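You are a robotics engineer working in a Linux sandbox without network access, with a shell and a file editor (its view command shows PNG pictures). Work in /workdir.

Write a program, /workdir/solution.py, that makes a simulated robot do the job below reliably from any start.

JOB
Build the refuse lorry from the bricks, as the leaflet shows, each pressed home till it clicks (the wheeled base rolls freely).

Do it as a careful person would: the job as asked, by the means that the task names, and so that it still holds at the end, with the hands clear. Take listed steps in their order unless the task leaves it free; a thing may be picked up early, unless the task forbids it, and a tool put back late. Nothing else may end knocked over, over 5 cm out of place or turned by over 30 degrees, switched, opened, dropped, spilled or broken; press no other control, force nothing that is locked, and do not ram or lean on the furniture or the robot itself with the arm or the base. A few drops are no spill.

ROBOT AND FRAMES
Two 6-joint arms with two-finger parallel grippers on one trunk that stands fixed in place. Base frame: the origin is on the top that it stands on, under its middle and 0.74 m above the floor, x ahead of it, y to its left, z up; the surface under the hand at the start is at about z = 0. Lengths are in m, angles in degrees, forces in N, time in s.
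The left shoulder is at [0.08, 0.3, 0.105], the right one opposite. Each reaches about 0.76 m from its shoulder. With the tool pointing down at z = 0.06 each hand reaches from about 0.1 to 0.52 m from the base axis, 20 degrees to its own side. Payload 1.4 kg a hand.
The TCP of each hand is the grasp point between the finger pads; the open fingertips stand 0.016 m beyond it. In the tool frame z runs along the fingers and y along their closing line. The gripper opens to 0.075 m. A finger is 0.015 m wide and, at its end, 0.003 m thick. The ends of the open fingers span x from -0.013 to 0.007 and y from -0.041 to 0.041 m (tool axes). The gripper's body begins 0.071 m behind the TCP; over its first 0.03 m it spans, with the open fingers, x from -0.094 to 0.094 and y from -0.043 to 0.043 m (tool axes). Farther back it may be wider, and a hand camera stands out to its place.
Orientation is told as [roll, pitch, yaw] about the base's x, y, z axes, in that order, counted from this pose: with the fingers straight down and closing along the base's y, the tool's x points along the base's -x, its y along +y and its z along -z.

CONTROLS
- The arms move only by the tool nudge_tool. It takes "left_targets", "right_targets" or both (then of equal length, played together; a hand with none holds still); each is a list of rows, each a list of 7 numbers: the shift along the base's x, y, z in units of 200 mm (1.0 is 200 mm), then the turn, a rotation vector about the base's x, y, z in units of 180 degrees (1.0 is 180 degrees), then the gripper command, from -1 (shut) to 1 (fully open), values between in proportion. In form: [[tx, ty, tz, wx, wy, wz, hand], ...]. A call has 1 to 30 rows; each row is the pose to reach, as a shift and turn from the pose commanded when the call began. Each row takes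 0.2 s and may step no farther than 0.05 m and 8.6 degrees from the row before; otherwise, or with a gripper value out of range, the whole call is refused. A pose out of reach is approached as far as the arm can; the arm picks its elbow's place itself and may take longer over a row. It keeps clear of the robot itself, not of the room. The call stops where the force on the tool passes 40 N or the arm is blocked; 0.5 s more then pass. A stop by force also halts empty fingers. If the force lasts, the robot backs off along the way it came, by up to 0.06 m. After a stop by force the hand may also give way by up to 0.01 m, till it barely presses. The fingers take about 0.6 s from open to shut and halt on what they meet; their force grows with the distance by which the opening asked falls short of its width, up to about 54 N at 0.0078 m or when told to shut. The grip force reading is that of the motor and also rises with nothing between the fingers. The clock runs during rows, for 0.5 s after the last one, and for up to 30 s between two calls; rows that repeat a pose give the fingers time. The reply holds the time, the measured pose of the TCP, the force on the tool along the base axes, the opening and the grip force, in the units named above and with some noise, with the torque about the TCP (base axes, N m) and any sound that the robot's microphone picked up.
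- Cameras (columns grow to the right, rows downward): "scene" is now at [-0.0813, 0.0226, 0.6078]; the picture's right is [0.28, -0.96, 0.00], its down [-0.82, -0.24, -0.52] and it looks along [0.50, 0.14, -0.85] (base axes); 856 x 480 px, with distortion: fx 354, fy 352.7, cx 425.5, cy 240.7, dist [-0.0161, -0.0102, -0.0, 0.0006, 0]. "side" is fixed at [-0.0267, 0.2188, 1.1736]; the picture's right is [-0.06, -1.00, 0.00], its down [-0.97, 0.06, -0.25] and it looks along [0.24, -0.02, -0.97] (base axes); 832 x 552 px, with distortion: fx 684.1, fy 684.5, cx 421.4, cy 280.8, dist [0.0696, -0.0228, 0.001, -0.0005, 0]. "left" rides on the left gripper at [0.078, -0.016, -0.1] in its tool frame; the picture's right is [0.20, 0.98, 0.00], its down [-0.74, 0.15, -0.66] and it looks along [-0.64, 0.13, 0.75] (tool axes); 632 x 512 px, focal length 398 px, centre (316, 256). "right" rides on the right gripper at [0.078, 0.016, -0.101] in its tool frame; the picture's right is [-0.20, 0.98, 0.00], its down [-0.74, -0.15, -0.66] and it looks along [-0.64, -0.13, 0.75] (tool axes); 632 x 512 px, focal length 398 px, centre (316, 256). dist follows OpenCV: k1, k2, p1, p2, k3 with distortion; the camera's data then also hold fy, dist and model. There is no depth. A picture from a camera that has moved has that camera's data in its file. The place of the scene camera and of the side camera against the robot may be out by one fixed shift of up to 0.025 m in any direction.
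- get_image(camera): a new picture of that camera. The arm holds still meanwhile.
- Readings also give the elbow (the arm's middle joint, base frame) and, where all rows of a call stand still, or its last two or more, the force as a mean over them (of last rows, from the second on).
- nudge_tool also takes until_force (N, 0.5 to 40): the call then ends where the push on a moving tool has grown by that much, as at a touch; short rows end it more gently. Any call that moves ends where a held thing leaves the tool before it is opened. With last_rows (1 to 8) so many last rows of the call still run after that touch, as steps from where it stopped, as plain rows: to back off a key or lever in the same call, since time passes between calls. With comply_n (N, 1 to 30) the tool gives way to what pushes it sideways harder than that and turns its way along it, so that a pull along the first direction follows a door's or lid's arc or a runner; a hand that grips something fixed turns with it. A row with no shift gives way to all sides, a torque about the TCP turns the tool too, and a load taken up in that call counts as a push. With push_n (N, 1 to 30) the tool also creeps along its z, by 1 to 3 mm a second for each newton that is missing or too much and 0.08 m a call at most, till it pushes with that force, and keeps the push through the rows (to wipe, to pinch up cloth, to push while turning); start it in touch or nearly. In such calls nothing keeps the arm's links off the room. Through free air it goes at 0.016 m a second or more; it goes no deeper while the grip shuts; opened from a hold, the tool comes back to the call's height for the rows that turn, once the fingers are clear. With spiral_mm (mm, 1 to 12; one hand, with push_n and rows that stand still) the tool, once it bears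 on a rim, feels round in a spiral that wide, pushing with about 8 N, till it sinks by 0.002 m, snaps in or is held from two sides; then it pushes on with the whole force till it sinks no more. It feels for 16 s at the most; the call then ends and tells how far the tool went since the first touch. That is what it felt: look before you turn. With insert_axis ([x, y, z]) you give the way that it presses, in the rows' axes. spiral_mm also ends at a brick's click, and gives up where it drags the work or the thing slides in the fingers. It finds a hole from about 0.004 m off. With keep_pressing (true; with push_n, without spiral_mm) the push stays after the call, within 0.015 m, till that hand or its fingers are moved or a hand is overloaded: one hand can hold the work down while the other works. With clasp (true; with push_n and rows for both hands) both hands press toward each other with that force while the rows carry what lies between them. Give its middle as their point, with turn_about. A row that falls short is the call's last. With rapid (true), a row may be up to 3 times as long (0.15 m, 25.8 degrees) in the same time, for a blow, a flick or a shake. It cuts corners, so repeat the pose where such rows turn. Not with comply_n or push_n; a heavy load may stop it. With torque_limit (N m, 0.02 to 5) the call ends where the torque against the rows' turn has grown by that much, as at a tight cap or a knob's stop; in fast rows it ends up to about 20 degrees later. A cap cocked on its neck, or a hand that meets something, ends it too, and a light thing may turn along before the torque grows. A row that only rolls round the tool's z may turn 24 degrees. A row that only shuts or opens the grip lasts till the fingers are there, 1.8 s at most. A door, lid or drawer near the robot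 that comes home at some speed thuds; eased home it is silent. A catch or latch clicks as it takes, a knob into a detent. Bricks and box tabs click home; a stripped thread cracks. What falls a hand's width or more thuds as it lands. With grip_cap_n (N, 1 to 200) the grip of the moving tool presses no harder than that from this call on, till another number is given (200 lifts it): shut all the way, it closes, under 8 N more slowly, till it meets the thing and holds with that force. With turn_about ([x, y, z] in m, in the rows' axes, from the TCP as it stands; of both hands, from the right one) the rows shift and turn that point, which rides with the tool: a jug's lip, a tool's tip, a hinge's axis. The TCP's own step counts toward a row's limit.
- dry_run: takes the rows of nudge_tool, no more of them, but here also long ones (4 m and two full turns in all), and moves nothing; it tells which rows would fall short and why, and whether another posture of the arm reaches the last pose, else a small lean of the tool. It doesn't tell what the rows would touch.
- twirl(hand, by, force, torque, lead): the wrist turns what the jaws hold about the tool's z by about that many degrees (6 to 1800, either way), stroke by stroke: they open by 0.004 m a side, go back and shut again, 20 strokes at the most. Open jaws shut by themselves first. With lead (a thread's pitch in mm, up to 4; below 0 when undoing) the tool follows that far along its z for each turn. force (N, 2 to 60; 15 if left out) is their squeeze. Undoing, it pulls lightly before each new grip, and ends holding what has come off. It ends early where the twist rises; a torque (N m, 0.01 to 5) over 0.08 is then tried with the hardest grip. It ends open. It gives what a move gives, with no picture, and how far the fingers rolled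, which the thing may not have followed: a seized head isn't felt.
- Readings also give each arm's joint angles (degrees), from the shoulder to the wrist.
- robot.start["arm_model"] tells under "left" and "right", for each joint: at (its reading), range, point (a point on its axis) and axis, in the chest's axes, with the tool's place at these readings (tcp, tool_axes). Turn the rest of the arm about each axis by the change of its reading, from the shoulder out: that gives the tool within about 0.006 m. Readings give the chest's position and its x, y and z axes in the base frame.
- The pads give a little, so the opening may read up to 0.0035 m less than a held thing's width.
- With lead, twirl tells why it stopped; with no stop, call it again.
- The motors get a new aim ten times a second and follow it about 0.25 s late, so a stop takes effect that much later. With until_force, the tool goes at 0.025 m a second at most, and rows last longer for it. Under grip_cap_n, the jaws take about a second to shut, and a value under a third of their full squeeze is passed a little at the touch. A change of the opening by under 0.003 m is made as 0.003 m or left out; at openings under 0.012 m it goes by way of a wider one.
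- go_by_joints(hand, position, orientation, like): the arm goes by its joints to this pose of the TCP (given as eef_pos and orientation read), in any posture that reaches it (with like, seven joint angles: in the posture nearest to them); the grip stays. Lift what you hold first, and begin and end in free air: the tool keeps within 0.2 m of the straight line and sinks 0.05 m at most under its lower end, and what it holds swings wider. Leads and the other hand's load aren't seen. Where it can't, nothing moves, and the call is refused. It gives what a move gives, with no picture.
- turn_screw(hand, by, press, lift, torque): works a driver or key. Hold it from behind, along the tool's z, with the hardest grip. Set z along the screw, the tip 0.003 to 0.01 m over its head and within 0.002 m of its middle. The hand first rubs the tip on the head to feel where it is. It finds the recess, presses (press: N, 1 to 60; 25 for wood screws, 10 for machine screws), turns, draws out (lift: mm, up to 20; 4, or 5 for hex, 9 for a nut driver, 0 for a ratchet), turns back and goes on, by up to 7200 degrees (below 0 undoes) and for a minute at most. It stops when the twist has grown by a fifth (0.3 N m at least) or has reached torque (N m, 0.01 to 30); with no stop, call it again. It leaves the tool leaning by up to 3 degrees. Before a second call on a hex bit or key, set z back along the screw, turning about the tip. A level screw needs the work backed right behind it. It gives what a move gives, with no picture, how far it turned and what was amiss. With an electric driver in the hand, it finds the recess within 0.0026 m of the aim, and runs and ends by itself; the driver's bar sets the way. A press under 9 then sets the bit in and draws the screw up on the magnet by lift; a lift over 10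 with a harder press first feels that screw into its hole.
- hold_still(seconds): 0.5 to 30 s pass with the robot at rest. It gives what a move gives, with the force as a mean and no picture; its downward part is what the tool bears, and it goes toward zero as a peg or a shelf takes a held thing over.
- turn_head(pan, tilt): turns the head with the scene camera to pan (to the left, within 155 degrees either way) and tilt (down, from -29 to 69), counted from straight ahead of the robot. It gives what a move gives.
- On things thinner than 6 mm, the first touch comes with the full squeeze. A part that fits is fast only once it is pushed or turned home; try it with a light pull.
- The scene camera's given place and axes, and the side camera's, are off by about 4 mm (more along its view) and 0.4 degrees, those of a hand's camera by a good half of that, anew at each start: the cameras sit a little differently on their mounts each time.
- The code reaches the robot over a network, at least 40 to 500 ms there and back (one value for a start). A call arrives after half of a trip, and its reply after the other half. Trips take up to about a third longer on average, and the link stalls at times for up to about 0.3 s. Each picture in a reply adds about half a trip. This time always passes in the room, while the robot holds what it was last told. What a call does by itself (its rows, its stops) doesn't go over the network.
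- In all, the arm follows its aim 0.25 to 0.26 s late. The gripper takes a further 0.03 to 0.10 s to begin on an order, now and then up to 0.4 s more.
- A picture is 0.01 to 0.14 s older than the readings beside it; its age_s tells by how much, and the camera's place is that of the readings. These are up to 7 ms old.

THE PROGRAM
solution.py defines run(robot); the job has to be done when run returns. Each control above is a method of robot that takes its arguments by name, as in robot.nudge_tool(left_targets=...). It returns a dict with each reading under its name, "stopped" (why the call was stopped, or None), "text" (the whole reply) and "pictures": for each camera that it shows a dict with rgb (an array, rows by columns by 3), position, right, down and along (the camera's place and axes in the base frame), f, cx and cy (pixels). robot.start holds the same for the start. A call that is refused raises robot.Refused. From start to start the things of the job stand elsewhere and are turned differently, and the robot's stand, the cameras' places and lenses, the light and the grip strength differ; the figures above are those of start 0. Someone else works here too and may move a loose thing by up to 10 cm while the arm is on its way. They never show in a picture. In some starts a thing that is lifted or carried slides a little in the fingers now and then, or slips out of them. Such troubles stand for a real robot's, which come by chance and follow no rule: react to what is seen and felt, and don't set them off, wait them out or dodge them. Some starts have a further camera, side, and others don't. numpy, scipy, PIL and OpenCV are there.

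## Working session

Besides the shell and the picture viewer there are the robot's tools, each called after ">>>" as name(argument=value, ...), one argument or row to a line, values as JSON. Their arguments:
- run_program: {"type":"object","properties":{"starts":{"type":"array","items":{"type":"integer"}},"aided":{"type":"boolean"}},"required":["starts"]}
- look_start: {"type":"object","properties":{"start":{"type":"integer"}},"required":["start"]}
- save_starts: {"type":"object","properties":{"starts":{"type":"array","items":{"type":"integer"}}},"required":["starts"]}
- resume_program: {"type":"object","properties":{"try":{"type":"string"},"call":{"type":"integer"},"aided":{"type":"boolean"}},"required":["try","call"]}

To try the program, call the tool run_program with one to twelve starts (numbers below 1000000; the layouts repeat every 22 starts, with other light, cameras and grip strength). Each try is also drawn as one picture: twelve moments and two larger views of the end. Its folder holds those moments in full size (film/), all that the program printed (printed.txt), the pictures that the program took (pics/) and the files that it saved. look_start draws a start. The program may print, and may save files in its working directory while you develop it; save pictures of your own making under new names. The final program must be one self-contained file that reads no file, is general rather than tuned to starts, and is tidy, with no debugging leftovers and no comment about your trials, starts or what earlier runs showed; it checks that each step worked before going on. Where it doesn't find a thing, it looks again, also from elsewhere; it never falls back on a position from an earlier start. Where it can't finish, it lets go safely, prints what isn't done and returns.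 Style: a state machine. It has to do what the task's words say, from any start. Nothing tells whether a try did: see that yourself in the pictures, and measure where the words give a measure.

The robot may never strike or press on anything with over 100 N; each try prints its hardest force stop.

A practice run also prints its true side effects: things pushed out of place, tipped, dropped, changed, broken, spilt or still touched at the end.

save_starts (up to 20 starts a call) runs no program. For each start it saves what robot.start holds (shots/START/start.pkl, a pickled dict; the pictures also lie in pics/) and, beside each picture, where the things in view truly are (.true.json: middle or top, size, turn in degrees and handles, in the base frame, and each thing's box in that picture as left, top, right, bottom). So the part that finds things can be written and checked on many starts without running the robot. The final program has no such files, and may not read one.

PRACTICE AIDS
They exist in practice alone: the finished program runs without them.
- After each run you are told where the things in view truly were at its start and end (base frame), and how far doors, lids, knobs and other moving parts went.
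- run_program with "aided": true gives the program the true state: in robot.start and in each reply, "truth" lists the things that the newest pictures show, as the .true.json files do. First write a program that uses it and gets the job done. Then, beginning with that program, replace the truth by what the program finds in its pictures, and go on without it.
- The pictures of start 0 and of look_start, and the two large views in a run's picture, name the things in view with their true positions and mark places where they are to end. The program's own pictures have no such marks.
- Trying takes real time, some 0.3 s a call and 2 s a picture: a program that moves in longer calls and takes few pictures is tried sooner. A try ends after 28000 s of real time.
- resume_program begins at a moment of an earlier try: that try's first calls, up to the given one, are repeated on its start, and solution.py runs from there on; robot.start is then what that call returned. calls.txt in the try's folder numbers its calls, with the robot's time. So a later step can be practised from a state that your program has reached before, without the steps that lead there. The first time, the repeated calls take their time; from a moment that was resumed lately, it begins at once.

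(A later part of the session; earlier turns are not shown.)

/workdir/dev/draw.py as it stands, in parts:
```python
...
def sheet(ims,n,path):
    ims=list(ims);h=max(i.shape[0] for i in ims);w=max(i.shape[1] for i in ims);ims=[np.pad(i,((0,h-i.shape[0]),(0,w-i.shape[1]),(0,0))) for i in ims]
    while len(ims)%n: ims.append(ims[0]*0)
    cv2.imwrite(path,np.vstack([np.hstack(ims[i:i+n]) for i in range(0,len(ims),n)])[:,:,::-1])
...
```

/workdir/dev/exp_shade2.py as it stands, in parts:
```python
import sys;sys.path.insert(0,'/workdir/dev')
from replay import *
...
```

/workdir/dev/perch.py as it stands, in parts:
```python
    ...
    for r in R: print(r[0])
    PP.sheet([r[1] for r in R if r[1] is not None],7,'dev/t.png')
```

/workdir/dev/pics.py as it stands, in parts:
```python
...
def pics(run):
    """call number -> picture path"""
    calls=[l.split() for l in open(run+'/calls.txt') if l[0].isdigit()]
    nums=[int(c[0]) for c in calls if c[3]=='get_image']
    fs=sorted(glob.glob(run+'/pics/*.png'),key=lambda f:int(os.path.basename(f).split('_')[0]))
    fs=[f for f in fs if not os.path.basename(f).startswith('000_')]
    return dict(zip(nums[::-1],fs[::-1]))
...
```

>>> run_program(
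  starts=[437,438,439,440,441,442,443,444,445,446,447,448],
)

```text
start 437: the program ran to its end; ended at 1616 s after 973 calls; force stops 0; side effects: none; picture: runs/066_start437/film.png
truly, at the start (base frame, m): dark grey wheeled base middle [0.32, -0.024, 0.018], turned 33.0 degrees; green two-by-four brick middle [0.289, 0.303, 0.012], turned -103.0 degrees; green two-by-four brick middle [0.178, -0.036, 0.012], turned 139.0 degrees; black two-by-four building plate middle [0.231, -0.302, 0.005], turned -87.0 degrees; black two-by-four building plate middle [0.433, -0.273, 0.005], turned 92.0 degrees; orange two-by-four brick middle [0.115, -0.477, 0.012], turned -121.0 degrees; white two-by-four building plate middle [0.189, 0.05, 0.005], turned -179.0 degrees; white two-by-four building plate middle [0.216, 0.184, 0.005], turned 88.0 degrees; green two-by-four brick middle [0.168, 0.258, 0.012], turned 10.0 degrees; green two-by-four brick middle [0.404, 0.153, 0.012], turned -172.0 degrees; green two-by-four sloped brick middle [0.146, -0.263, 0.012], turned 161.0 degrees; green two-by-four brick middle [0.302, -0.507, 0.012], turned 38.0 degrees; orange one-by-four brick middle [0.536, 0.258, 0.012], turned 17.0 degrees; orange one-by-four brick middle [0.434, 0.079, 0.012], turned -166.0 degrees; white one-by-four window frame middle [0.394, 0.284, 0.021], turned -69.0 degrees; grey two-by-four building tile middle [0.073, 0.113, 0.003], turned 62.0 degrees
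truly, at the end (base frame, m): dark grey wheeled base middle [0.332, -0.137, 0.018], turned -60.0 degrees; green two-by-four brick middle [0.34, -0.15, 0.089], turned 30.0 degrees; green two-by-four brick middle [0.318, -0.145, 0.044], turned 120.0 degrees; black two-by-four building plate middle [0.356, -0.178, 0.037], turned 30.0 degrees; black two-by-four building plate middle [0.308, -0.095, 0.037], turned 30.0 degrees; orange two-by-four brick middle [0.356, -0.178, 0.05], turned -150.0 degrees; white two-by-four building plate middle [0.34, -0.15, 0.057], turned 30.0 degrees; white two-by-four building plate middle [0.324, -0.123, 0.057], turned 30.0 degrees; green two-by-four brick middle [0.346, -0.129, 0.069], turned -60.0 degrees; green two-by-four brick middle [0.318, -0.145, 0.069], turned 120.0 degrees; green two-by-four sloped brick middle [0.324, -0.123, 0.089], turned 120.0 degrees; green two-by-four brick middle [0.346, -0.129, 0.044], turned 120.0 degrees; orange one-by-four brick middle [0.352, -0.171, 0.089], turned 30.0 degrees; orange one-by-four brick middle [0.352, -0.171, 0.069], turned 30.0 degrees; white one-by-four window frame middle [0.36, -0.185, 0.079], turned 30.0 degrees; grey two-by-four building tile middle [0.34, -0.15, 0.099], turned 30.0 degrees
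Step 2: the green 2x4 brick is in its place.
Step 2: the green 2x4 brick is in its place.
Step 3: the black plate is in its place.
Step 3: the black plate is in its place.
Step 4: the orange 2x4 brick is in its place.
Step 4: the white plate is in its place.
Step 4: the white plate is in its place.
Step 5: the green 2x4 brick is in its place.
Step 5: the green 2x4 brick is in its place.
reach: the right arm fell short: out of reach
Step 6: the green sloped brick is in its place.
Step 6: the green 2x4 brick is in its place.
Step 7: the orange 1x4 brick is in its place.
Step 7: the orange 1x4 brick is in its place.
Step 7: the window frame is in its place.
reach: the left arm has no free way
reach: the left arm has no free way
reach: the left arm has no free way
put_down: there is no room for the grey tile
Step 8: the grey tile is in its place.
Step 8: the orange plate is in its place.
Step 9: the blue 2x2 brick is in its place.
Step 9: the blue 2x2 brick is in its place.
Step 10: the yellow tile is in its place.
Step 10: the yellow round brick is in its place.

start 438: the program ran to its end; ended at 1486 s after 997 calls; force stops 0; side effects: none; picture: runs/066_start438/film.png
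truly, at the start (base frame, m): dark grey wheeled base middle [0.397, 0.307, 0.018], turned 150.0 degrees; green two-by-four brick middle [0.259, 0.398, 0.012], turned 81.0 degrees; green two-by-four brick middle [0.439, 0.169, 0.012], turned 121.0 degrees; black two-by-four building plate middle [0.333, 0.115, 0.005], turned -74.0 degrees; black two-by-four building plate middle [0.108, 0.0, 0.005], turned 127.0 degrees; orange two-by-four brick middle [0.387, -0.253, 0.012], turned -103.0 degrees; white two-by-four building plate middle [0.212, 0.564, 0.005], turned -48.0 degrees; white two-by-four building plate middle [0.487, 0.437, 0.005], turned -85.0 degrees; green two-by-four brick middle [0.482, 0.691, 0.012], turned -89.0 degrees; green two-by-four brick middle [0.162, 0.447, 0.012], turned 0.0 degrees; green two-by-four sloped brick middle [0.447, 0.059, 0.012], turned -172.0 degrees; green two-by-four brick middle [0.332, -0.003, 0.012], turned 148.0 degrees; orange one-by-four brick middle [0.15, 0.655, 0.012], turned 89.0 degrees; orange one-by-four brick middle [0.491, 0.556, 0.012], turned -72.0 degrees; white one-by-four window frame middle [0.352, 0.531, 0.021], turned -64.0 degrees; grey two-by-four building tile middle [0.171, 0.282, 0.003], turned 168.0 degrees
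truly, at the end (base frame, m): dark grey wheeled base middle [0.378, 0.296, 0.018], turned 102.0 degrees; green two-by-four brick middle [0.393, 0.3, 0.069], turned -78.0 degrees; green two-by-four brick middle [0.362, 0.293, 0.044], turned 102.0 degrees; black two-by-four building plate middle [0.368, 0.343, 0.037], turned 12.0 degrees; black two-by-four building plate middle [0.388, 0.249, 0.037], turned -168.0 degrees; orange two-by-four brick middle [0.388, 0.249, 0.05], turned 12.0 degrees; white two-by-four building plate middle [0.381, 0.281, 0.057], turned -168.0 degrees; white two-by-four building plate middle [0.374, 0.312, 0.057], turned -168.0 degrees; green two-by-four brick middle [0.381, 0.281, 0.089], turned -168.0 degrees; green two-by-four brick middle [0.393, 0.3, 0.044], turned -78.0 degrees; green two-by-four sloped brick middle [0.375, 0.312, 0.089], turned 102.0 degrees; green two-by-four brick middle [0.362, 0.293, 0.069], turned -78.0 degrees; orange one-by-four brick middle [0.386, 0.257, 0.069], turned -168.0 degrees; orange one-by-four brick middle [0.386, 0.257, 0.089], turned -168.0 degrees; white one-by-four window frame middle [0.389, 0.242, 0.079], turned -168.0 degrees; grey two-by-four building tile middle [0.381, 0.281, 0.099], turned -168.0 degrees
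Step 2: the green 2x4 brick is in its place.
Step 2: the green 2x4 brick is in its place.
Step 3: the black plate is in its place.
Step 3: the black plate is in its place.
Step 4: the orange 2x4 brick is in its place.
Step 4: the white plate is in its place.
put_down: the left arm fell short: stopped in row 5 (left hand): the held thing left the tool; the commanded pose is now the measured one
The white plate has fallen.
Step 4: the white plate is in its place.
Step 5: the green 2x4 brick is in its place.
Step 5: the green 2x4 brick is in its place.
Step 6: the green sloped brick is in its place.
Step 6: the green 2x4 brick is in its place.
Step 7: the orange 1x4 brick is in its place.
Step 7: the orange 1x4 brick is in its place.
Step 7: the window frame is in its place.
descend: the fingers did not get down beside the grey tile
reach: the left arm has no free way
Step 8: the grey tile is in its place.
bring: the orange plate sits badly in the fingers
Step 8: the orange plate is in its place.
Step 9: the blue 2x2 brick is in its place.
put_down: the right arm fell short: stopped in row 6 (right hand): the held thing left the tool; the commanded pose is now the measured one
The blue 2x2 brick has fallen.
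bring: the blue 2x2 brick sits badly in the fingers
Step 9: the blue 2x2 brick is in its place.
Step 10: the yellow tile is in its place.
Step 10: the yellow round brick is in its place.

start 439: the program ran to its end; ended at 1500 s after 992 calls; force stops 0; side effects: none; picture: runs/066_start439/film.png
truly, at the start (base frame, m): dark grey wheeled base middle [0.412, 0.217, 0.018], turned -106.0 degrees; green two-by-four brick middle [0.46, 0.343, 0.012], turned -69.0 degrees; green two-by-four brick middle [0.224, -0.185, 0.012], turned -103.0 degrees; black two-by-four building plate middle [0.514, 0.187, 0.005], turned -85.0 degrees; black two-by-four building plate middle [0.21, 0.125, 0.005], turned 136.0 degrees; orange two-by-four brick middle [0.481, -0.001, 0.012], turned 98.0 degrees; white two-by-four building plate middle [0.627, 0.633, 0.005], turned 164.0 degrees; white two-by-four building plate middle [0.299, 0.34, 0.005], turned -44.0 degrees; green two-by-four brick middle [0.402, 0.712, 0.012], turned 18.0 degrees; green two-by-four brick middle [0.501, 0.526, 0.012], turned 51.0 degrees; green two-by-four sloped brick middle [0.381, -0.155, 0.012], turned 171.0 degrees; green two-by-four brick middle [0.378, 0.037, 0.012], turned 60.0 degrees; orange one-by-four brick middle [0.427, 0.464, 0.012], turned -71.0 degrees; orange one-by-four brick middle [0.275, 0.213, 0.012], turned 63.0 degrees; white one-by-four window frame middle [0.323, 0.729, 0.021], turned 121.0 degrees; grey two-by-four building tile middle [0.276, 0.425, 0.003], turned -35.0 degrees
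truly, at the end (base frame, m): dark grey wheeled base middle [0.42, 0.242, 0.018], turned -107.0 degrees; green two-by-four brick middle [0.404, 0.247, 0.044], turned -107.0 degrees; green two-by-four brick middle [0.435, 0.237, 0.069], turned 73.0 degrees; black two-by-four building plate middle [0.434, 0.288, 0.037], turned -17.0 degrees; black two-by-four building plate middle [0.406, 0.196, 0.037], turned 163.0 degrees; orange two-by-four brick middle [0.406, 0.196, 0.05], turned 163.0 degrees; white two-by-four building plate middle [0.424, 0.257, 0.057], turned -17.0 degrees; white two-by-four building plate middle [0.415, 0.227, 0.057], turned 163.0 degrees; green two-by-four brick middle [0.415, 0.227, 0.089], turned 163.0 degrees; green two-by-four brick middle [0.404, 0.247, 0.069], turned -107.0 degrees; green two-by-four sloped brick middle [0.424, 0.257, 0.089], turned 73.0 degrees; green two-by-four brick middle [0.435, 0.237, 0.044], turned 73.0 degrees; orange one-by-four brick middle [0.408, 0.204, 0.069], turned 163.0 degrees; orange one-by-four brick middle [0.408, 0.204, 0.089], turned 163.0 degrees; white one-by-four window frame middle [0.403, 0.189, 0.079], turned 163.0 degrees; grey two-by-four building tile middle [0.415, 0.227, 0.099], turned 163.0 degrees
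Step 2: the green 2x4 brick is in its place.
Step 2: the green 2x4 brick is in its place.
Step 3: the black plate is in its place.
Step 3: the black plate is in its place.
Step 4: the orange 2x4 brick is in its place.
Step 4: the white plate is in its place.
drag: the white plate is not where it was
Step 4: the white plate is in its place.
Step 5: the green 2x4 brick is in its place.
Step 5: the green 2x4 brick is in its place.
Step 6: the green sloped brick is in its place.
Step 6: the green 2x4 brick is in its place.
Step 7: the orange 1x4 brick is in its place.
Step 7: the orange 1x4 brick is in its place.
Step 7: the window frame is in its place.
Step 8: the grey tile is in its place.
Step 8: the orange plate is in its place.
Step 9: the blue 2x2 brick is in its place.
Step 9: the blue 2x2 brick is in its place.
Step 10: the yellow tile is in its place.
Step 10: the yellow round brick is in its place.

start 440: the program ran to its end; ended at 1645 s after 977 calls; force stops 0; side effects: none; picture: runs/066_start440/film.png
truly, at the start (base frame, m): dark grey wheeled base middle [0.351, 0.19, 0.018], turned 114.0 degrees; green two-by-four brick middle [0.255, 0.603, 0.012], turned -91.0 degrees; green two-by-four brick middle [0.35, 0.018, 0.012], turned -77.0 degrees; black two-by-four building plate middle [0.113, -0.093, 0.005], turned 135.0 degrees; black two-by-four building plate middle [0.42, -0.242, 0.005], turned 108.0 degrees; orange two-by-four brick middle [0.206, 0.135, 0.012], turned 98.0 degrees; white two-by-four building plate middle [0.195, 0.364, 0.005], turned -78.0 degrees; white two-by-four building plate middle [0.387, 0.694, 0.005], turned 111.0 degrees; green two-by-four brick middle [0.462, 0.745, 0.012], turned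 119.0 degrees; green two-by-four brick middle [0.476, 0.385, 0.012], turned 104.0 degrees; green two-by-four sloped brick middle [0.48, 0.112, 0.012], turned -131.0 degrees; green two-by-four brick middle [0.07, 0.169, 0.012], turned 23.0 degrees; orange one-by-four brick middle [0.496, 0.55, 0.012], turned 103.0 degrees; orange one-by-four brick middle [0.127, 0.642, 0.012], turned -109.0 degrees; white one-by-four window frame middle [0.322, 0.515, 0.021], turned -163.0 degrees; grey two-by-four building tile middle [0.493, 0.196, 0.003], turned 122.0 degrees
truly, at the end (base frame, m): dark grey wheeled base middle [0.368, 0.212, 0.018], turned 72.0 degrees; green two-by-four brick middle [0.383, 0.207, 0.044], turned 72.0 degrees; green two-by-four brick middle [0.353, 0.217, 0.044], turned -108.0 degrees; black two-by-four building plate middle [0.383, 0.258, 0.037], turned 162.0 degrees; black two-by-four building plate middle [0.353, 0.166, 0.037], turned 162.0 degrees; orange two-by-four brick middle [0.353, 0.166, 0.05], turned 162.0 degrees; white two-by-four building plate middle [0.363, 0.197, 0.057], turned -18.0 degrees; white two-by-four building plate middle [0.373, 0.227, 0.057], turned -18.0 degrees; green two-by-four brick middle [0.383, 0.207, 0.069], turned 72.0 degrees; green two-by-four brick middle [0.353, 0.217, 0.069], turned -108.0 degrees; green two-by-four sloped brick middle [0.373, 0.227, 0.089], turned 72.0 degrees; green two-by-four brick middle [0.363, 0.197, 0.089], turned -18.0 degrees; orange one-by-four brick middle [0.356, 0.174, 0.089], turned -18.0 degrees; orange one-by-four brick middle [0.356, 0.174, 0.069], turned -18.0 degrees; white one-by-four window frame middle [0.351, 0.159, 0.079], turned -18.0 degrees; grey two-by-four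 building tile middle [0.363, 0.197, 0.099], turned 162.0 degrees
Step 2: the green 2x4 brick is in its place.
Step 2: the green 2x4 brick is in its place.
reach: the black plate is not where it was
Step 3: the black plate is in its place.
Step 3: the black plate is in its place.
Step 4: the orange 2x4 brick is in its place.
Step 4: the white plate is in its place.
Step 4: the white plate is in its place.
Step 5: the green 2x4 brick is in its place.
reach: the left arm has no free way
reach: the left arm has no free way
reach: the left arm has no free way
reach: the left arm has no free way
Step 5: the green 2x4 brick is in its place.
Step 6: the green sloped brick is in its place.
Step 6: the green 2x4 brick is in its place.
Step 7: the orange 1x4 brick is in its place.
Step 7: the orange 1x4 brick is in its place.
Step 7: the window frame is in its place.
Step 8: the grey tile is in its place.
Step 8: the orange plate is in its place.
Step 9: the blue 2x2 brick is in its place.
Step 9: the blue 2x2 brick is in its place.
Step 10: the yellow tile is in its place.
Step 10: the yellow round brick is in its place.

start 441: the program ran to its end; ended at 1587 s after 1030 calls; force stops 0; side effects: none; picture: runs/066_start441/film.png
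truly, at the start (base frame, m): dark grey wheeled base middle [0.312, 0.204, 0.018], turned -79.0 degrees; green two-by-four brick middle [0.472, 0.394, 0.012], turned 81.0 degrees; green two-by-four brick middle [0.368, -0.266, 0.012], turned -136.0 degrees; black two-by-four building plate middle [0.497, -0.07, 0.005], turned 36.0 degrees; black two-by-four building plate middle [0.334, -0.006, 0.005], turned 175.0 degrees; orange two-by-four brick middle [0.439, 0.04, 0.012], turned -11.0 degrees; white two-by-four building plate middle [0.66, 0.659, 0.005], turned 67.0 degrees; white two-by-four building plate middle [0.321, 0.693, 0.005], turned 170.0 degrees; green two-by-four brick middle [0.416, 0.67, 0.012], turned 62.0 degrees; green two-by-four brick middle [0.189, 0.637, 0.012], turned -4.0 degrees; green two-by-four sloped brick middle [0.223, -0.148, 0.012], turned 93.0 degrees; green two-by-four brick middle [0.131, -0.052, 0.012], turned -127.0 degrees; orange one-by-four brick middle [0.184, 0.358, 0.012], turned -43.0 degrees; orange one-by-four brick middle [0.58, 0.57, 0.012], turned -118.0 degrees; white one-by-four window frame middle [0.409, 0.34, 0.021], turned -120.0 degrees; grey two-by-four building tile middle [0.28, 0.382, 0.003], turned 155.0 degrees
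truly, at the end (base frame, m): dark grey wheeled base middle [0.356, 0.241, 0.018], turned -108.0 degrees; green two-by-four brick middle [0.371, 0.236, 0.044], turned 72.0 degrees; green two-by-four brick middle [0.351, 0.226, 0.089], turned -18.0 degrees; black two-by-four building plate middle [0.341, 0.196, 0.037], turned -18.0 degrees; black two-by-four building plate middle [0.371, 0.287, 0.037], turned -18.0 degrees; orange two-by-four brick middle [0.341, 0.196, 0.05], turned 162.0 degrees; white two-by-four building plate middle [0.361, 0.256, 0.057], turned -18.0 degrees; white two-by-four building plate middle [0.351, 0.226, 0.057], turned -18.0 degrees; green two-by-four brick middle [0.371, 0.236, 0.069], turned -108.0 degrees; green two-by-four brick middle [0.341, 0.246, 0.044], turned -108.0 degrees; green two-by-four sloped brick middle [0.361, 0.256, 0.089], turned 72.0 degrees; green two-by-four brick middle [0.341, 0.246, 0.069], turned -108.0 degrees; orange one-by-four brick middle [0.343, 0.203, 0.069], turned -18.0 degrees; orange one-by-four brick middle [0.343, 0.203, 0.089], turned -18.0 degrees; white one-by-four window frame middle [0.338, 0.188, 0.079], turned -18.0 degrees; grey two-by-four building tile middle [0.351, 0.226, 0.099], turned -18.0 degrees
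Step 2: the green 2x4 brick is in its place.
Step 2: the green 2x4 brick is in its place.
Step 3: the black plate is in its place.
reach: the black plate is not where it was
Step 3: the black plate is in its place.
Step 4: the orange 2x4 brick is in its place.
Step 4: the white plate is in its place.
Step 4: the white plate is in its place.
Step 5: the green 2x4 brick is in its place.
Step 5: the green 2x4 brick is in its place.
Step 6: the green sloped brick is in its place.
Step 6: the green 2x4 brick is in its place.
reach: the left arm has no free way
Step 7: the orange 1x4 brick is in its place.
Step 7: the orange 1x4 brick is in its place.
Step 7: the window frame is in its place.
Step 8: the grey tile is in its place.
Step 8: the orange plate is in its place.
Step 9: the blue 2x2 brick is in its place.
Step 9: the blue 2x2 brick is in its place.
Step 10: the yellow tile is in its place.
Step 10: the yellow round brick is in its place.

start 442: the program ran to its end; ended at 1323 s after 865 calls; force stops 0; side effects: none; picture: runs/066_start442/film.png
truly, at the start (base frame, m): dark grey wheeled base middle [0.397, 0.287, 0.018], turned 26.0 degrees; green two-by-four brick middle [0.421, 0.443, 0.012], turned -129.0 degrees; green two-by-four brick middle [0.197, 0.075, 0.012], turned -141.0 degrees; black two-by-four building plate middle [0.313, -0.247, 0.005], turned -27.0 degrees; black two-by-four building plate middle [0.22, -0.031, 0.005], turned 110.0 degrees; orange two-by-four brick middle [0.448, 0.048, 0.012], turned -118.0 degrees; white two-by-four building plate middle [0.154, 0.594, 0.005], turned -69.0 degrees; white two-by-four building plate middle [0.288, 0.623, 0.005], turned 170.0 degrees; green two-by-four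 brick middle [0.427, 0.581, 0.012], turned 167.0 degrees; green two-by-four brick middle [0.129, 0.674, 0.012], turned 168.0 degrees; green two-by-four sloped brick middle [0.389, 0.163, 0.012], turned 105.0 degrees; green two-by-four brick middle [0.057, -0.093, 0.012], turned -72.0 degrees; orange one-by-four brick middle [0.298, 0.471, 0.012], turned -141.0 degrees; orange one-by-four brick middle [0.601, 0.555, 0.012], turned -51.0 degrees; white one-by-four window frame middle [0.422, 0.753, 0.021], turned -137.0 degrees; grey two-by-four building tile middle [0.449, 0.661, 0.003], turned -81.0 degrees
truly, at the end (base frame, m): dark grey wheeled base middle [0.375, 0.316, 0.018], turned 91.0 degrees; green two-by-four brick middle [0.359, 0.316, 0.044], turned 91.0 degrees; green two-by-four brick middle [0.391, 0.316, 0.044], turned -89.0 degrees; black two-by-four building plate middle [0.376, 0.268, 0.037], turned 1.0 degrees; black two-by-four building plate middle [0.375, 0.364, 0.037], turned 1.0 degrees; orange two-by-four brick middle [0.376, 0.268, 0.05], turned 1.0 degrees; white two-by-four building plate middle [0.375, 0.332, 0.057], turned 1.0 degrees; white two-by-four building plate middle [0.375, 0.3, 0.057], turned 1.0 degrees; green two-by-four brick middle [0.391, 0.316, 0.069], turned 91.0 degrees; green two-by-four brick middle [0.359, 0.316, 0.069], turned 91.0 degrees; green two-by-four sloped brick middle [0.375, 0.332, 0.089], turned 91.0 degrees; green two-by-four brick middle [0.375, 0.3, 0.089], turned -179.0 degrees; orange one-by-four brick middle [0.376, 0.276, 0.069], turned 1.0 degrees; orange one-by-four brick middle [0.376, 0.276, 0.089], turned -179.0 degrees; white one-by-four window frame middle [0.376, 0.26, 0.079], turned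 1.0 degrees; grey two-by-four building tile middle [0.375, 0.3, 0.099], turned -179.0 degrees
Step 2: the green 2x4 brick is in its place.
Step 2: the green 2x4 brick is in its place.
Step 3: the black plate is in its place.
Step 3: the black plate is in its place.
Step 4: the orange 2x4 brick is in its place.
Step 4: the white plate is in its place.
Step 4: the white plate is in its place.
Step 5: the green 2x4 brick is in its place.
Step 5: the green 2x4 brick is in its place.
Step 6: the green sloped brick is in its place.
reach: the right arm has no free way
Step 6: the green 2x4 brick is in its place.
Step 7: the orange 1x4 brick is in its place.
descend: the fingers did not get down beside the orange 1x4 brick
Step 7: the orange 1x4 brick is in its place.
Step 7: the window frame is in its place.
Step 8: the grey tile is in its place.
Step 8: the orange plate is in its place.
Step 9: the blue 2x2 brick is in its place.
Step 9: the blue 2x2 brick is in its place.
Step 10: the yellow tile is in its place.
Step 10: the yellow round brick is in its place.

start 443: the program ran to its end; ended at 1544 s after 995 calls; force stops 0; side effects: none; picture: runs/066_start443/film.png
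truly, at the start (base frame, m): dark grey wheeled base middle [0.338, 0.219, 0.018], turned 156.0 degrees; green two-by-four brick middle [0.278, 0.4, 0.012], turned 142.0 degrees; green two-by-four brick middle [0.321, -0.02, 0.012], turned -172.0 degrees; black two-by-four building plate middle [0.161, -0.142, 0.005], turned -177.0 degrees; black two-by-four building plate middle [0.398, 0.056, 0.005], turned 168.0 degrees; orange two-by-four brick middle [0.25, -0.117, 0.012], turned 105.0 degrees; white two-by-four building plate middle [0.254, 0.542, 0.005], turned -111.0 degrees; white two-by-four building plate middle [0.141, 0.41, 0.005], turned 4.0 degrees; green two-by-four brick middle [0.175, 0.667, 0.012], turned 179.0 degrees; green two-by-four brick middle [0.162, 0.245, 0.012], turned -62.0 degrees; green two-by-four sloped brick middle [0.181, 0.129, 0.012], turned -19.0 degrees; green two-by-four brick middle [0.1, 0.143, 0.012], turned 104.0 degrees; orange one-by-four brick middle [0.346, 0.492, 0.012], turned 178.0 degrees; orange one-by-four brick middle [0.152, 0.489, 0.012], turned -10.0 degrees; white one-by-four window frame middle [0.537, 0.47, 0.021], turned -94.0 degrees; grey two-by-four building tile middle [0.475, 0.597, 0.003], turned 45.0 degrees
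truly, at the end (base frame, m): dark grey wheeled base middle [0.348, 0.223, 0.018], turned 72.0 degrees; green two-by-four brick middle [0.363, 0.218, 0.044], turned 72.0 degrees; green two-by-four brick middle [0.333, 0.228, 0.069], turned -108.0 degrees; black two-by-four building plate middle [0.333, 0.177, 0.037], turned 162.0 degrees; black two-by-four building plate middle [0.363, 0.268, 0.037], turned -18.0 degrees; orange two-by-four brick middle [0.333, 0.177, 0.05], turned 162.0 degrees; white two-by-four building plate middle [0.343, 0.208, 0.057], turned -18.0 degrees; white two-by-four building plate middle [0.353, 0.238, 0.057], turned -18.0 degrees; green two-by-four brick middle [0.343, 0.208, 0.089], turned -18.0 degrees; green two-by-four brick middle [0.333, 0.228, 0.044], turned -108.0 degrees; green two-by-four sloped brick middle [0.353, 0.238, 0.089], turned 72.0 degrees; green two-by-four brick middle [0.363, 0.218, 0.069], turned -108.0 degrees; orange one-by-four brick middle [0.336, 0.185, 0.069], turned -18.0 degrees; orange one-by-four brick middle [0.336, 0.185, 0.089], turned 162.0 degrees; white one-by-four window frame middle [0.331, 0.17, 0.079], turned 162.0 degrees; grey two-by-four building tile middle [0.343, 0.208, 0.099], turned 162.0 degrees
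Step 2: the green 2x4 brick is in its place.
Step 2: the green 2x4 brick is in its place.
Step 3: the black plate is in its place.
put_down: the right arm fell short: stopped in row 6 (right hand): the held thing left the tool; the commanded pose is now the measured one
The black plate has fallen.
Step 3: the black plate is in its place.
Step 4: the orange 2x4 brick is in its place.
reach: the left arm has no free way
Step 4: the white plate is in its place.
descend: the left arm fell short: out of reach
reach: the left arm has no free way
reach: the left arm has no free way
reach: the left arm has no free way
Step 4: the white plate is in its place.
reach: the left arm has no free way
put_down: there is no room for the green 2x4 brick
Step 5: the green 2x4 brick is in its place.
reach: the left arm has no free way
reach: the left arm has no free way
Step 5: the green 2x4 brick is in its place.
Step 6: the green sloped brick is in its place.
Step 6: the green 2x4 brick is in its place.
bring: the orange 1x4 brick sits badly in the fingers
Step 7: the orange 1x4 brick is in its place.
Step 7: the orange 1x4 brick is in its place.
Step 7: the window frame is in its place.
Step 8: the grey tile is in its place.
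Step 8: the orange plate is in its place.
Step 9: the blue 2x2 brick is in its place.
Step 9: the blue 2x2 brick is in its place.
Step 10: the yellow tile is in its place.
Step 10: the yellow round brick is in its place.

start 444: the program ran to its end; ended at 1880 s after 947 calls; force stops 0; side effects: none; picture: runs/066_start444/film.png
truly, at the start (base frame, m): dark grey wheeled base middle [0.406, 0.267, 0.018], turned -41.0 degrees; green two-by-four brick middle [0.312, 0.398, 0.012], turned -14.0 degrees; green two-by-four brick middle [0.083, 0.035, 0.012], turned -75.0 degrees; black two-by-four building plate middle [0.389, -0.093, 0.005], turned 9.0 degrees; black two-by-four building plate middle [0.324, -0.205, 0.005], turned 116.0 degrees; orange two-by-four brick middle [0.429, 0.142, 0.012], turned 149.0 degrees; white two-by-four building plate middle [0.314, 0.619, 0.005], turned 136.0 degrees; white two-by-four building plate middle [0.228, 0.471, 0.005], turned 151.0 degrees; green two-by-four brick middle [0.593, 0.564, 0.012], turned -44.0 degrees; green two-by-four brick middle [0.455, 0.417, 0.012], turned 80.0 degrees; green two-by-four sloped brick middle [0.233, 0.278, 0.012], turned 112.0 degrees; green two-by-four brick middle [0.307, -0.016, 0.012], turned -139.0 degrees; orange one-by-four brick middle [0.317, 0.499, 0.012], turned -17.0 degrees; orange one-by-four brick middle [0.231, 0.738, 0.012], turned 112.0 degrees; white one-by-four window frame middle [0.388, 0.577, 0.021], turned 87.0 degrees; grey two-by-four building tile middle [0.317, 0.127, 0.003], turned 11.0 degrees
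truly, at the end (base frame, m): dark grey wheeled base middle [0.148, 0.605, 0.018], turned -18.0 degrees; green two-by-four brick middle [0.143, 0.59, 0.044], turned -18.0 degrees; green two-by-four brick middle [0.163, 0.6, 0.089], turned 72.0 degrees; black two-by-four building plate middle [0.102, 0.619, 0.037], turned -108.0 degrees; black two-by-four building plate middle [0.194, 0.59, 0.037], turned -108.0 degrees; orange two-by-four brick middle [0.194, 0.59, 0.05], turned -108.0 degrees; white two-by-four building plate middle [0.133, 0.61, 0.057], turned 72.0 degrees; white two-by-four building plate middle [0.163, 0.6, 0.057], turned -108.0 degrees; green two-by-four brick middle [0.153, 0.62, 0.069], turned -18.0 degrees; green two-by-four brick middle [0.153, 0.62, 0.044], turned 162.0 degrees; green two-by-four sloped brick middle [0.133, 0.61, 0.089], turned 162.0 degrees; green two-by-four brick middle [0.143, 0.59, 0.069], turned -18.0 degrees; orange one-by-four brick middle [0.186, 0.593, 0.069], turned -108.0 degrees; orange one-by-four brick middle [0.186, 0.593, 0.089], turned -108.0 degrees; white one-by-four window frame middle [0.201, 0.588, 0.079], turned 72.0 degrees; grey two-by-four building tile middle [0.163, 0.6, 0.099], turned 72.0 degrees
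Step 2: the green 2x4 brick is in its place.
Step 2: the green 2x4 brick is in its place.
Step 3: the black plate is in its place.
Step 3: the black plate is in its place.
Step 4: the orange 2x4 brick is in its place.
grip: the white plate does not show in the hand
The white plate has fallen.
Step 4: the white plate is in its place.
Step 4: the white plate is in its place.
Step 5: the green 2x4 brick is in its place.
Step 5: the green 2x4 brick is in its place.
Step 6: the green sloped brick is in its place.
Step 6: the green 2x4 brick is in its place.
Step 7: the orange 1x4 brick is in its place.
bring: the orange 1x4 brick sits badly in the fingers
Step 7: the orange 1x4 brick is in its place.
Step 7: the window frame is in its place.
Step 8: the grey tile is in its place.
Step 8: the orange plate is in its place.
reach: the left arm has no free way
Step 9: the blue 2x2 brick is in its place.
bring: the left arm fell short: stopped in row 8 (left hand): the held thing left the tool; the commanded pose is now the measured one
The blue 2x2 brick has fallen.
grip: the blue 2x2 brick does not show in the hand
The blue 2x2 brick has fallen.
Step 9: the blue 2x2 brick is in its place.
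Step 10: the yellow tile is in its place.
Step 10: the yellow round brick is in its place.

start 445: the program ran to its end; ended at 1319 s after 838 calls; force stops 0; side effects: none; picture: runs/066_start445/film.png
truly, at the start (base frame, m): dark grey wheeled base middle [0.412, 0.237, 0.018], turned 128.0 degrees; green two-by-four brick middle [0.375, 0.608, 0.012], turned 144.0 degrees; green two-by-four brick middle [0.461, 0.086, 0.012], turned -149.0 degrees; black two-by-four building plate middle [0.366, 0.081, 0.005], turned -17.0 degrees; black two-by-four building plate middle [0.28, -0.095, 0.005], turned -63.0 degrees; orange two-by-four brick middle [0.459, -0.067, 0.012], turned 56.0 degrees; white two-by-four building plate middle [0.161, 0.427, 0.005], turned -174.0 degrees; white two-by-four building plate middle [0.489, 0.366, 0.005], turned 102.0 degrees; green two-by-four brick middle [0.474, 0.511, 0.012], turned 151.0 degrees; green two-by-four brick middle [0.245, 0.395, 0.012], turned 83.0 degrees; green two-by-four sloped brick middle [0.163, -0.073, 0.012], turned -64.0 degrees; green two-by-four brick middle [0.278, 0.265, 0.012], turned 76.0 degrees; orange one-by-four brick middle [0.09, 0.493, 0.012], turned 42.0 degrees; orange one-by-four brick middle [0.24, 0.184, 0.012], turned 153.0 degrees; white one-by-four window frame middle [0.515, 0.649, 0.021], turned 76.0 degrees; grey two-by-four building tile middle [0.394, 0.773, 0.003], turned -86.0 degrees
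truly, at the end (base frame, m): dark grey wheeled base middle [0.385, 0.221, 0.018], turned 78.0 degrees; green two-by-four brick middle [0.381, 0.206, 0.089], turned 168.0 degrees; green two-by-four brick middle [0.369, 0.225, 0.069], turned -102.0 degrees; black two-by-four building plate middle [0.395, 0.268, 0.037], turned 168.0 degrees; black two-by-four building plate middle [0.375, 0.174, 0.037], turned -12.0 degrees; orange two-by-four brick middle [0.375, 0.174, 0.05], turned -12.0 degrees; white two-by-four building plate middle [0.381, 0.206, 0.057], turned -12.0 degrees; white two-by-four building plate middle [0.388, 0.237, 0.057], turned -12.0 degrees; green two-by-four brick middle [0.4, 0.218, 0.069], turned 78.0 degrees; green two-by-four brick middle [0.4, 0.218, 0.044], turned 78.0 degrees; green two-by-four sloped brick middle [0.388, 0.237, 0.089], turned 78.0 degrees; green two-by-four brick middle [0.369, 0.225, 0.044], turned 78.0 degrees; orange one-by-four brick middle [0.376, 0.182, 0.089], turned 168.0 degrees; orange one-by-four brick middle [0.376, 0.182, 0.069], turned 168.0 degrees; white one-by-four window frame middle [0.373, 0.167, 0.079], turned 168.0 degrees; grey two-by-four building tile middle [0.381, 0.206, 0.099], turned -12.0 degrees
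Step 2: the green 2x4 brick is in its place.
Step 2: the green 2x4 brick is in its place.
Step 3: the black plate is in its place.
Step 3: the black plate is in its place.
Step 4: the orange 2x4 brick is in its place.
Step 4: the white plate is in its place.
Step 4: the white plate is in its place.
Step 5: the green 2x4 brick is in its place.
bring: the left arm fell short: stopped in row 1 (left hand): the held thing left the tool; the commanded pose is now the measured one
The green 2x4 brick has fallen.
Step 5: the green 2x4 brick is in its place.
Step 6: the green sloped brick is in its place.
Step 6: the green 2x4 brick is in its place.
grip: the orange 1x4 brick does not show in the hand
The orange 1x4 brick has fallen.
Step 7: the orange 1x4 brick is in its place.
Step 7: the orange 1x4 brick is in its place.
Step 7: the window frame is in its place.
Step 8: the grey tile is in its place.
Step 8: the orange plate is in its place.
Step 9: the blue 2x2 brick is in its place.
Step 9: the blue 2x2 brick is in its place.
Step 10: the yellow tile is in its place.
Step 10: the yellow round brick is in its place.

start 446: the program ran to its end; ended at 1511 s after 960 calls; force stops 0; side effects: none; picture: runs/066_start446/film.png
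truly, at the start (base frame, m): dark grey wheeled base middle [0.322, 0.168, 0.018], turned 0.0 degrees; green two-by-four brick middle [0.341, 0.502, 0.012], turned -50.0 degrees; green two-by-four brick middle [0.142, 0.224, 0.012], turned 33.0 degrees; black two-by-four building plate middle [0.322, -0.238, 0.005], turned -22.0 degrees; black two-by-four building plate middle [0.25, -0.005, 0.005], turned -66.0 degrees; orange two-by-four brick middle [0.144, -0.114, 0.012], turned 29.0 degrees; white two-by-four building plate middle [0.117, 0.432, 0.005], turned 102.0 degrees; white two-by-four building plate middle [0.156, 0.588, 0.005], turned 139.0 degrees; green two-by-four brick middle [0.251, 0.702, 0.012], turned 62.0 degrees; green two-by-four brick middle [0.297, 0.59, 0.012], turned -77.0 degrees; green two-by-four sloped brick middle [0.185, 0.103, 0.012], turned -131.0 degrees; green two-by-four brick middle [0.235, -0.246, 0.012], turned 47.0 degrees; orange one-by-four brick middle [0.228, 0.492, 0.012], turned -34.0 degrees; orange one-by-four brick middle [0.33, 0.304, 0.012], turned -162.0 degrees; white one-by-four window frame middle [0.231, 0.404, 0.021], turned -90.0 degrees; grey two-by-four building tile middle [0.354, 0.416, 0.003], turned -124.0 degrees
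truly, at the end (base frame, m): dark grey wheeled base middle [0.363, 0.203, 0.018], turned 72.0 degrees; green two-by-four brick middle [0.348, 0.208, 0.044], turned -108.0 degrees; green two-by-four brick middle [0.378, 0.198, 0.069], turned 72.0 degrees; black two-by-four building plate middle [0.348, 0.158, 0.037], turned -18.0 degrees; black two-by-four building plate middle [0.378, 0.249, 0.037], turned 162.0 degrees; orange two-by-four brick middle [0.348, 0.158, 0.05], turned -18.0 degrees; white two-by-four building plate middle [0.358, 0.188, 0.057], turned -18.0 degrees; white two-by-four building plate middle [0.368, 0.219, 0.057], turned 162.0 degrees; green two-by-four brick middle [0.348, 0.208, 0.069], turned 72.0 degrees; green two-by-four brick middle [0.378, 0.198, 0.044], turned -108.0 degrees; green two-by-four sloped brick middle [0.368, 0.219, 0.089], turned 72.0 degrees; green two-by-four brick middle [0.358, 0.188, 0.089], turned -18.0 degrees; orange one-by-four brick middle [0.351, 0.166, 0.069], turned 162.0 degrees; orange one-by-four brick middle [0.35, 0.166, 0.089], turned -18.0 degrees; white one-by-four window frame middle [0.345, 0.15, 0.079], turned 162.0 degrees; grey two-by-four building tile middle [0.358, 0.188, 0.099], turned 162.0 degrees
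Step 2: the green 2x4 brick is in its place.
Step 2: the green 2x4 brick is in its place.
Step 3: the black plate is in its place.
Step 3: the black plate is in its place.
Step 4: the orange 2x4 brick is in its place.
Step 4: the white plate is in its place.
Step 4: the white plate is in its place.
Step 5: the green 2x4 brick is in its place.
reach: the left arm has no free way
Step 5: the green 2x4 brick is in its place.
Step 6: the green sloped brick is in its place.
Step 6: the green 2x4 brick is in its place.
bring: the orange 1x4 brick sits badly in the fingers
Step 7: the orange 1x4 brick is in its place.
Step 7: the orange 1x4 brick is in its place.
Step 7: the window frame is in its place.
Step 8: the grey tile is in its place.
Step 8: the orange plate is in its place.
descend: the way to the blue 2x2 brick is no longer free
Step 9: the blue 2x2 brick is in its place.
Step 9: the blue 2x2 brick is in its place.
Step 10: the yellow tile is in its place.
Step 10: the yellow round brick is in its place.

start 447: the program ran to its end; ended at 1311 s after 846 calls; force stops 0; side effects: none; picture: runs/066_start447/film.png
truly, at the start (base frame, m): dark grey wheeled base middle [0.331, 0.231, 0.018], turned -24.0 degrees; green two-by-four brick middle [0.257, 0.462, 0.012], turned 100.0 degrees; green two-by-four brick middle [0.149, 0.11, 0.012], turned 114.0 degrees; black two-by-four building plate middle [0.577, -0.08, 0.005], turned -78.0 degrees; black two-by-four building plate middle [0.443, -0.088, 0.005], turned -8.0 degrees; orange two-by-four brick middle [0.379, 0.039, 0.012], turned 26.0 degrees; white two-by-four building plate middle [0.471, 0.343, 0.005], turned -147.0 degrees; white two-by-four building plate middle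 [0.309, 0.626, 0.005], turned 169.0 degrees; green two-by-four brick middle [0.522, 0.655, 0.012], turned -6.0 degrees; green two-by-four brick middle [0.504, 0.524, 0.012], turned 89.0 degrees; green two-by-four sloped brick middle [0.283, 0.036, 0.012], turned 99.0 degrees; green two-by-four brick middle [0.328, -0.15, 0.012], turned -63.0 degrees; orange one-by-four brick middle [0.135, 0.416, 0.012], turned 28.0 degrees; orange one-by-four brick middle [0.215, 0.752, 0.012], turned 51.0 degrees; white one-by-four window frame middle [0.441, 0.699, 0.021], turned -15.0 degrees; grey two-by-four building tile middle [0.452, 0.425, 0.003], turned -21.0 degrees
truly, at the end (base frame, m): dark grey wheeled base middle [0.335, 0.244, 0.018], turned -103.0 degrees; green two-by-four brick middle [0.32, 0.247, 0.044], turned 77.0 degrees; green two-by-four brick middle [0.351, 0.24, 0.044], turned -103.0 degrees; black two-by-four building plate middle [0.325, 0.197, 0.037], turned -13.0 degrees; black two-by-four building plate middle [0.346, 0.291, 0.037], turned 167.0 degrees; orange two-by-four brick middle [0.325, 0.197, 0.05], turned -13.0 degrees; white two-by-four building plate middle [0.332, 0.228, 0.057], turned -13.0 degrees; white two-by-four building plate middle [0.339, 0.259, 0.057], turned 167.0 degrees; green two-by-four brick middle [0.332, 0.228, 0.089], turned 167.0 degrees; green two-by-four brick middle [0.32, 0.247, 0.069], turned -103.0 degrees; green two-by-four sloped brick middle [0.339, 0.259, 0.089], turned 77.0 degrees; green two-by-four brick middle [0.351, 0.24, 0.069], turned 77.0 degrees; orange one-by-four brick middle [0.326, 0.205, 0.089], turned 167.0 degrees; orange one-by-four brick middle [0.326, 0.205, 0.069], turned -13.0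 degrees; white one-by-four window frame middle [0.323, 0.189, 0.079], turned 167.0 degrees; grey two-by-four building tile middle [0.332, 0.228, 0.099], turned 167.0 degrees
reach: the green 2x4 brick is not where it was
Step 2: the green 2x4 brick is in its place.
Step 2: the green 2x4 brick is in its place.
Step 3: the black plate is in its place.
Step 3: the black plate is in its place.
Step 4: the orange 2x4 brick is in its place.
Step 4: the white plate is in its place.
Step 4: the white plate is in its place.
Step 5: the green 2x4 brick is in its place.
Step 5: the green 2x4 brick is in its place.
Step 6: the green sloped brick is in its place.
Step 6: the green 2x4 brick is in its place.
bring: the orange 1x4 brick sits badly in the fingers
Step 7: the orange 1x4 brick is in its place.
Step 7: the orange 1x4 brick is in its place.
Step 7: the window frame is in its place.
Step 8: the grey tile is in its place.
Step 8: the orange plate is in its place.
Step 9: the blue 2x2 brick is in its place.
Step 9: the blue 2x2 brick is in its place.
Step 10: the yellow tile is in its place.
Step 10: the yellow round brick is in its place.

start 448: the program ran to its end; ended at 1532 s after 998 calls; force stops 0; side effects: none; picture: runs/066_start448/film.png
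truly, at the start (base frame, m): dark grey wheeled base middle [0.312, 0.183, 0.018], turned -84.0 degrees; green two-by-four brick middle [0.269, 0.365, 0.012], turned 37.0 degrees; green two-by-four brick middle [0.419, 0.178, 0.012], turned -63.0 degrees; black two-by-four building plate middle [0.174, 0.113, 0.005], turned 4.0 degrees; black two-by-four building plate middle [0.28, -0.131, 0.005], turned 144.0 degrees; orange two-by-four brick middle [0.417, 0.063, 0.012], turned 42.0 degrees; white two-by-four building plate middle [0.592, 0.463, 0.005], turned 133.0 degrees; white two-by-four building plate middle [0.196, 0.31, 0.005], turned -89.0 degrees; green two-by-four brick middle [0.414, 0.295, 0.012], turned -25.0 degrees; green two-by-four brick middle [0.245, 0.691, 0.012], turned -128.0 degrees; green two-by-four sloped brick middle [0.172, 0.212, 0.012], turned -127.0 degrees; green two-by-four brick middle [0.21, -0.232, 0.012], turned -96.0 degrees; orange one-by-four brick middle [0.103, 0.558, 0.012], turned 35.0 degrees; orange one-by-four brick middle [0.142, 0.41, 0.012], turned 27.0 degrees; white one-by-four window frame middle [0.202, 0.569, 0.021], turned 55.0 degrees; grey two-by-four building tile middle [0.226, 0.459, 0.003], turned -159.0 degrees
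truly, at the end (base frame, m): dark grey wheeled base middle [0.334, 0.182, 0.018], turned -115.0 degrees; green two-by-four brick middle [0.349, 0.175, 0.044], turned -115.0 degrees; green two-by-four brick middle [0.349, 0.175, 0.069], turned 65.0 degrees; black two-by-four building plate middle [0.354, 0.226, 0.037], turned 155.0 degrees; black two-by-four building plate middle [0.314, 0.138, 0.037], turned -25.0 degrees; orange two-by-four brick middle [0.314, 0.138, 0.05], turned 155.0 degrees; white two-by-four building plate middle [0.341, 0.196, 0.057], turned 155.0 degrees; white two-by-four building plate middle [0.327, 0.167, 0.057], turned -25.0 degrees; green two-by-four brick middle [0.319, 0.189, 0.044], turned 65.0 degrees; green two-by-four brick middle [0.32, 0.189, 0.069], turned -115.0 degrees; green two-by-four sloped brick middle [0.341, 0.196, 0.089], turned 65.0 degrees; green two-by-four brick middle [0.327, 0.167, 0.089], turned 155.0 degrees; orange one-by-four brick middle [0.317, 0.146, 0.069], turned 155.0 degrees; orange one-by-four brick middle [0.317, 0.146, 0.089], turned 155.0 degrees; white one-by-four window frame middle [0.311, 0.131, 0.079], turned 155.0 degrees; grey two-by-four building tile middle [0.328, 0.167, 0.099], turned -25.0 degrees
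Step 2: the green 2x4 brick is in its place.
Step 2: the green 2x4 brick is in its place.
Step 3: the black plate is in its place.
Step 3: the black plate is in its place.
Step 4: the orange 2x4 brick is in its place.
Step 4: the white plate is in its place.
Step 4: the white plate is in its place.
Step 5: the green 2x4 brick is in its place.
Step 5: the green 2x4 brick is in its place.
bring: the left arm fell short: stopped in row 11 (left hand): the held thing left the tool; the commanded pose is now the measured one
The green sloped brick has fallen.
Step 6: the green sloped brick is in its place.
grip: the green 2x4 brick does not show in the hand
The green 2x4 brick has fallen.
Step 6: the green 2x4 brick is in its place.
reach: the left arm has no free way
Step 7: the orange 1x4 brick is in its place.
reach: the left arm has no free way
reach: the left arm has no free way
descend: the left arm fell short: out of reach
descend: the left arm fell short: out of reach
descend: the left arm fell short: out of reach
Step 7: the orange 1x4 brick is in its place.
Step 7: the window frame is in its place.
Step 8: the grey tile is in its place.
Step 8: the orange plate is in its place.
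Step 9: the blue 2x2 brick is in its place.
Step 9: the blue 2x2 brick is in its place.
Step 10: the yellow tile is in its place.
Step 10: the yellow round brick is in its place.
```

```bash
cd /workdir; cat > dev/ends.py <<'E'
import sys;sys.path.insert(0,'/workdir/dev');from pics import *
ims=[]
for run in sorted(glob.glob(f'runs/{sys.argv[1]}_start*')):
    P=pics(run);im=cv2.imread(P[max(P)])[:420,66:566,::-1].copy();im=cv2.resize((255*(im/255.)**0.8).astype(np.uint8),None,fx=0.66,fy=0.66,interpolation=cv2.INTER_AREA)
    cv2.putText(im,run[-3:],(5,20),0,0.7,(255,0,0),2);ims.append(im)
sheet(ims,4,'dev/t.png')
E
python3 dev/ends.py 066
```

```text
(no output)
```

View /workdir/dev/t.png

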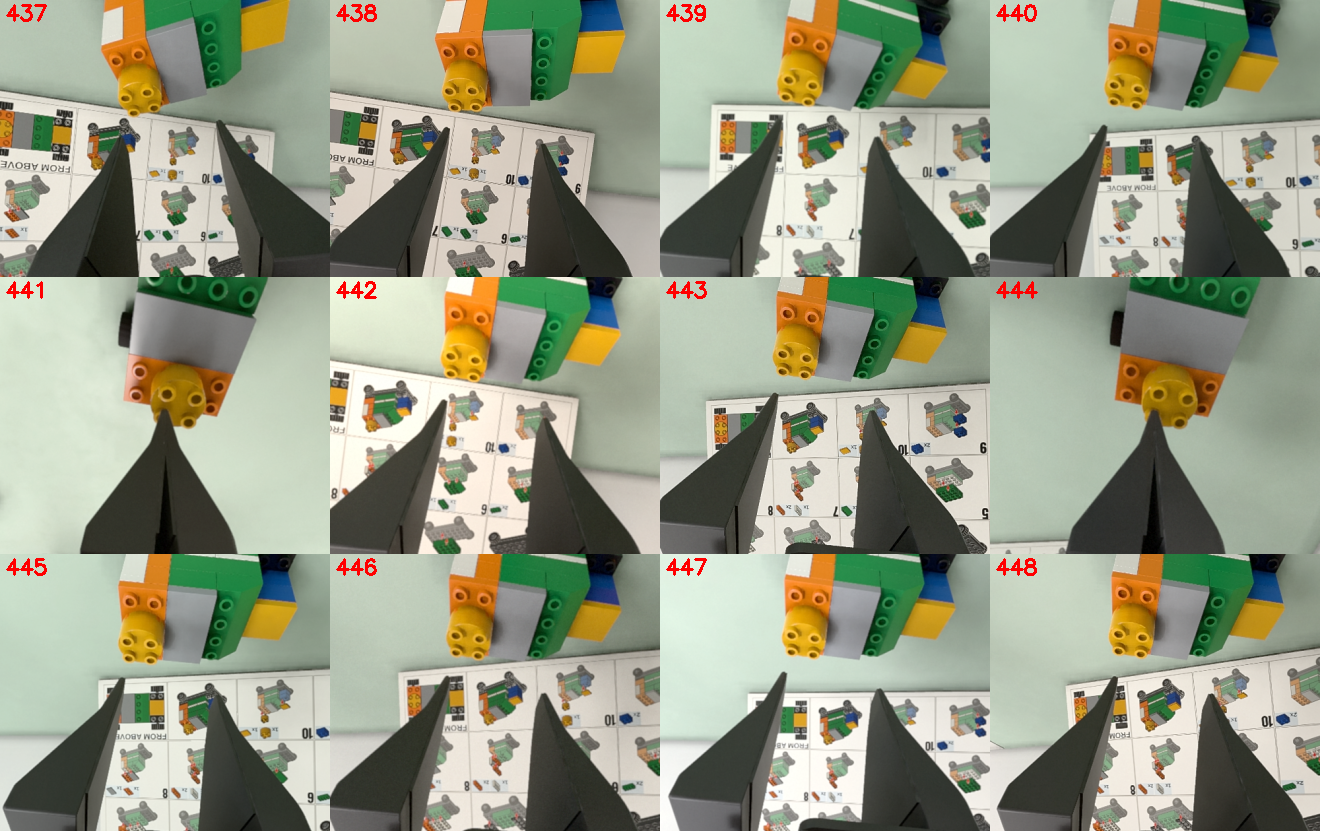

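```bash
cd /workdir && md5sum solution.py
```

```text
b8eb49d5176a2a02f73c058ab927bf59  solution.py
```

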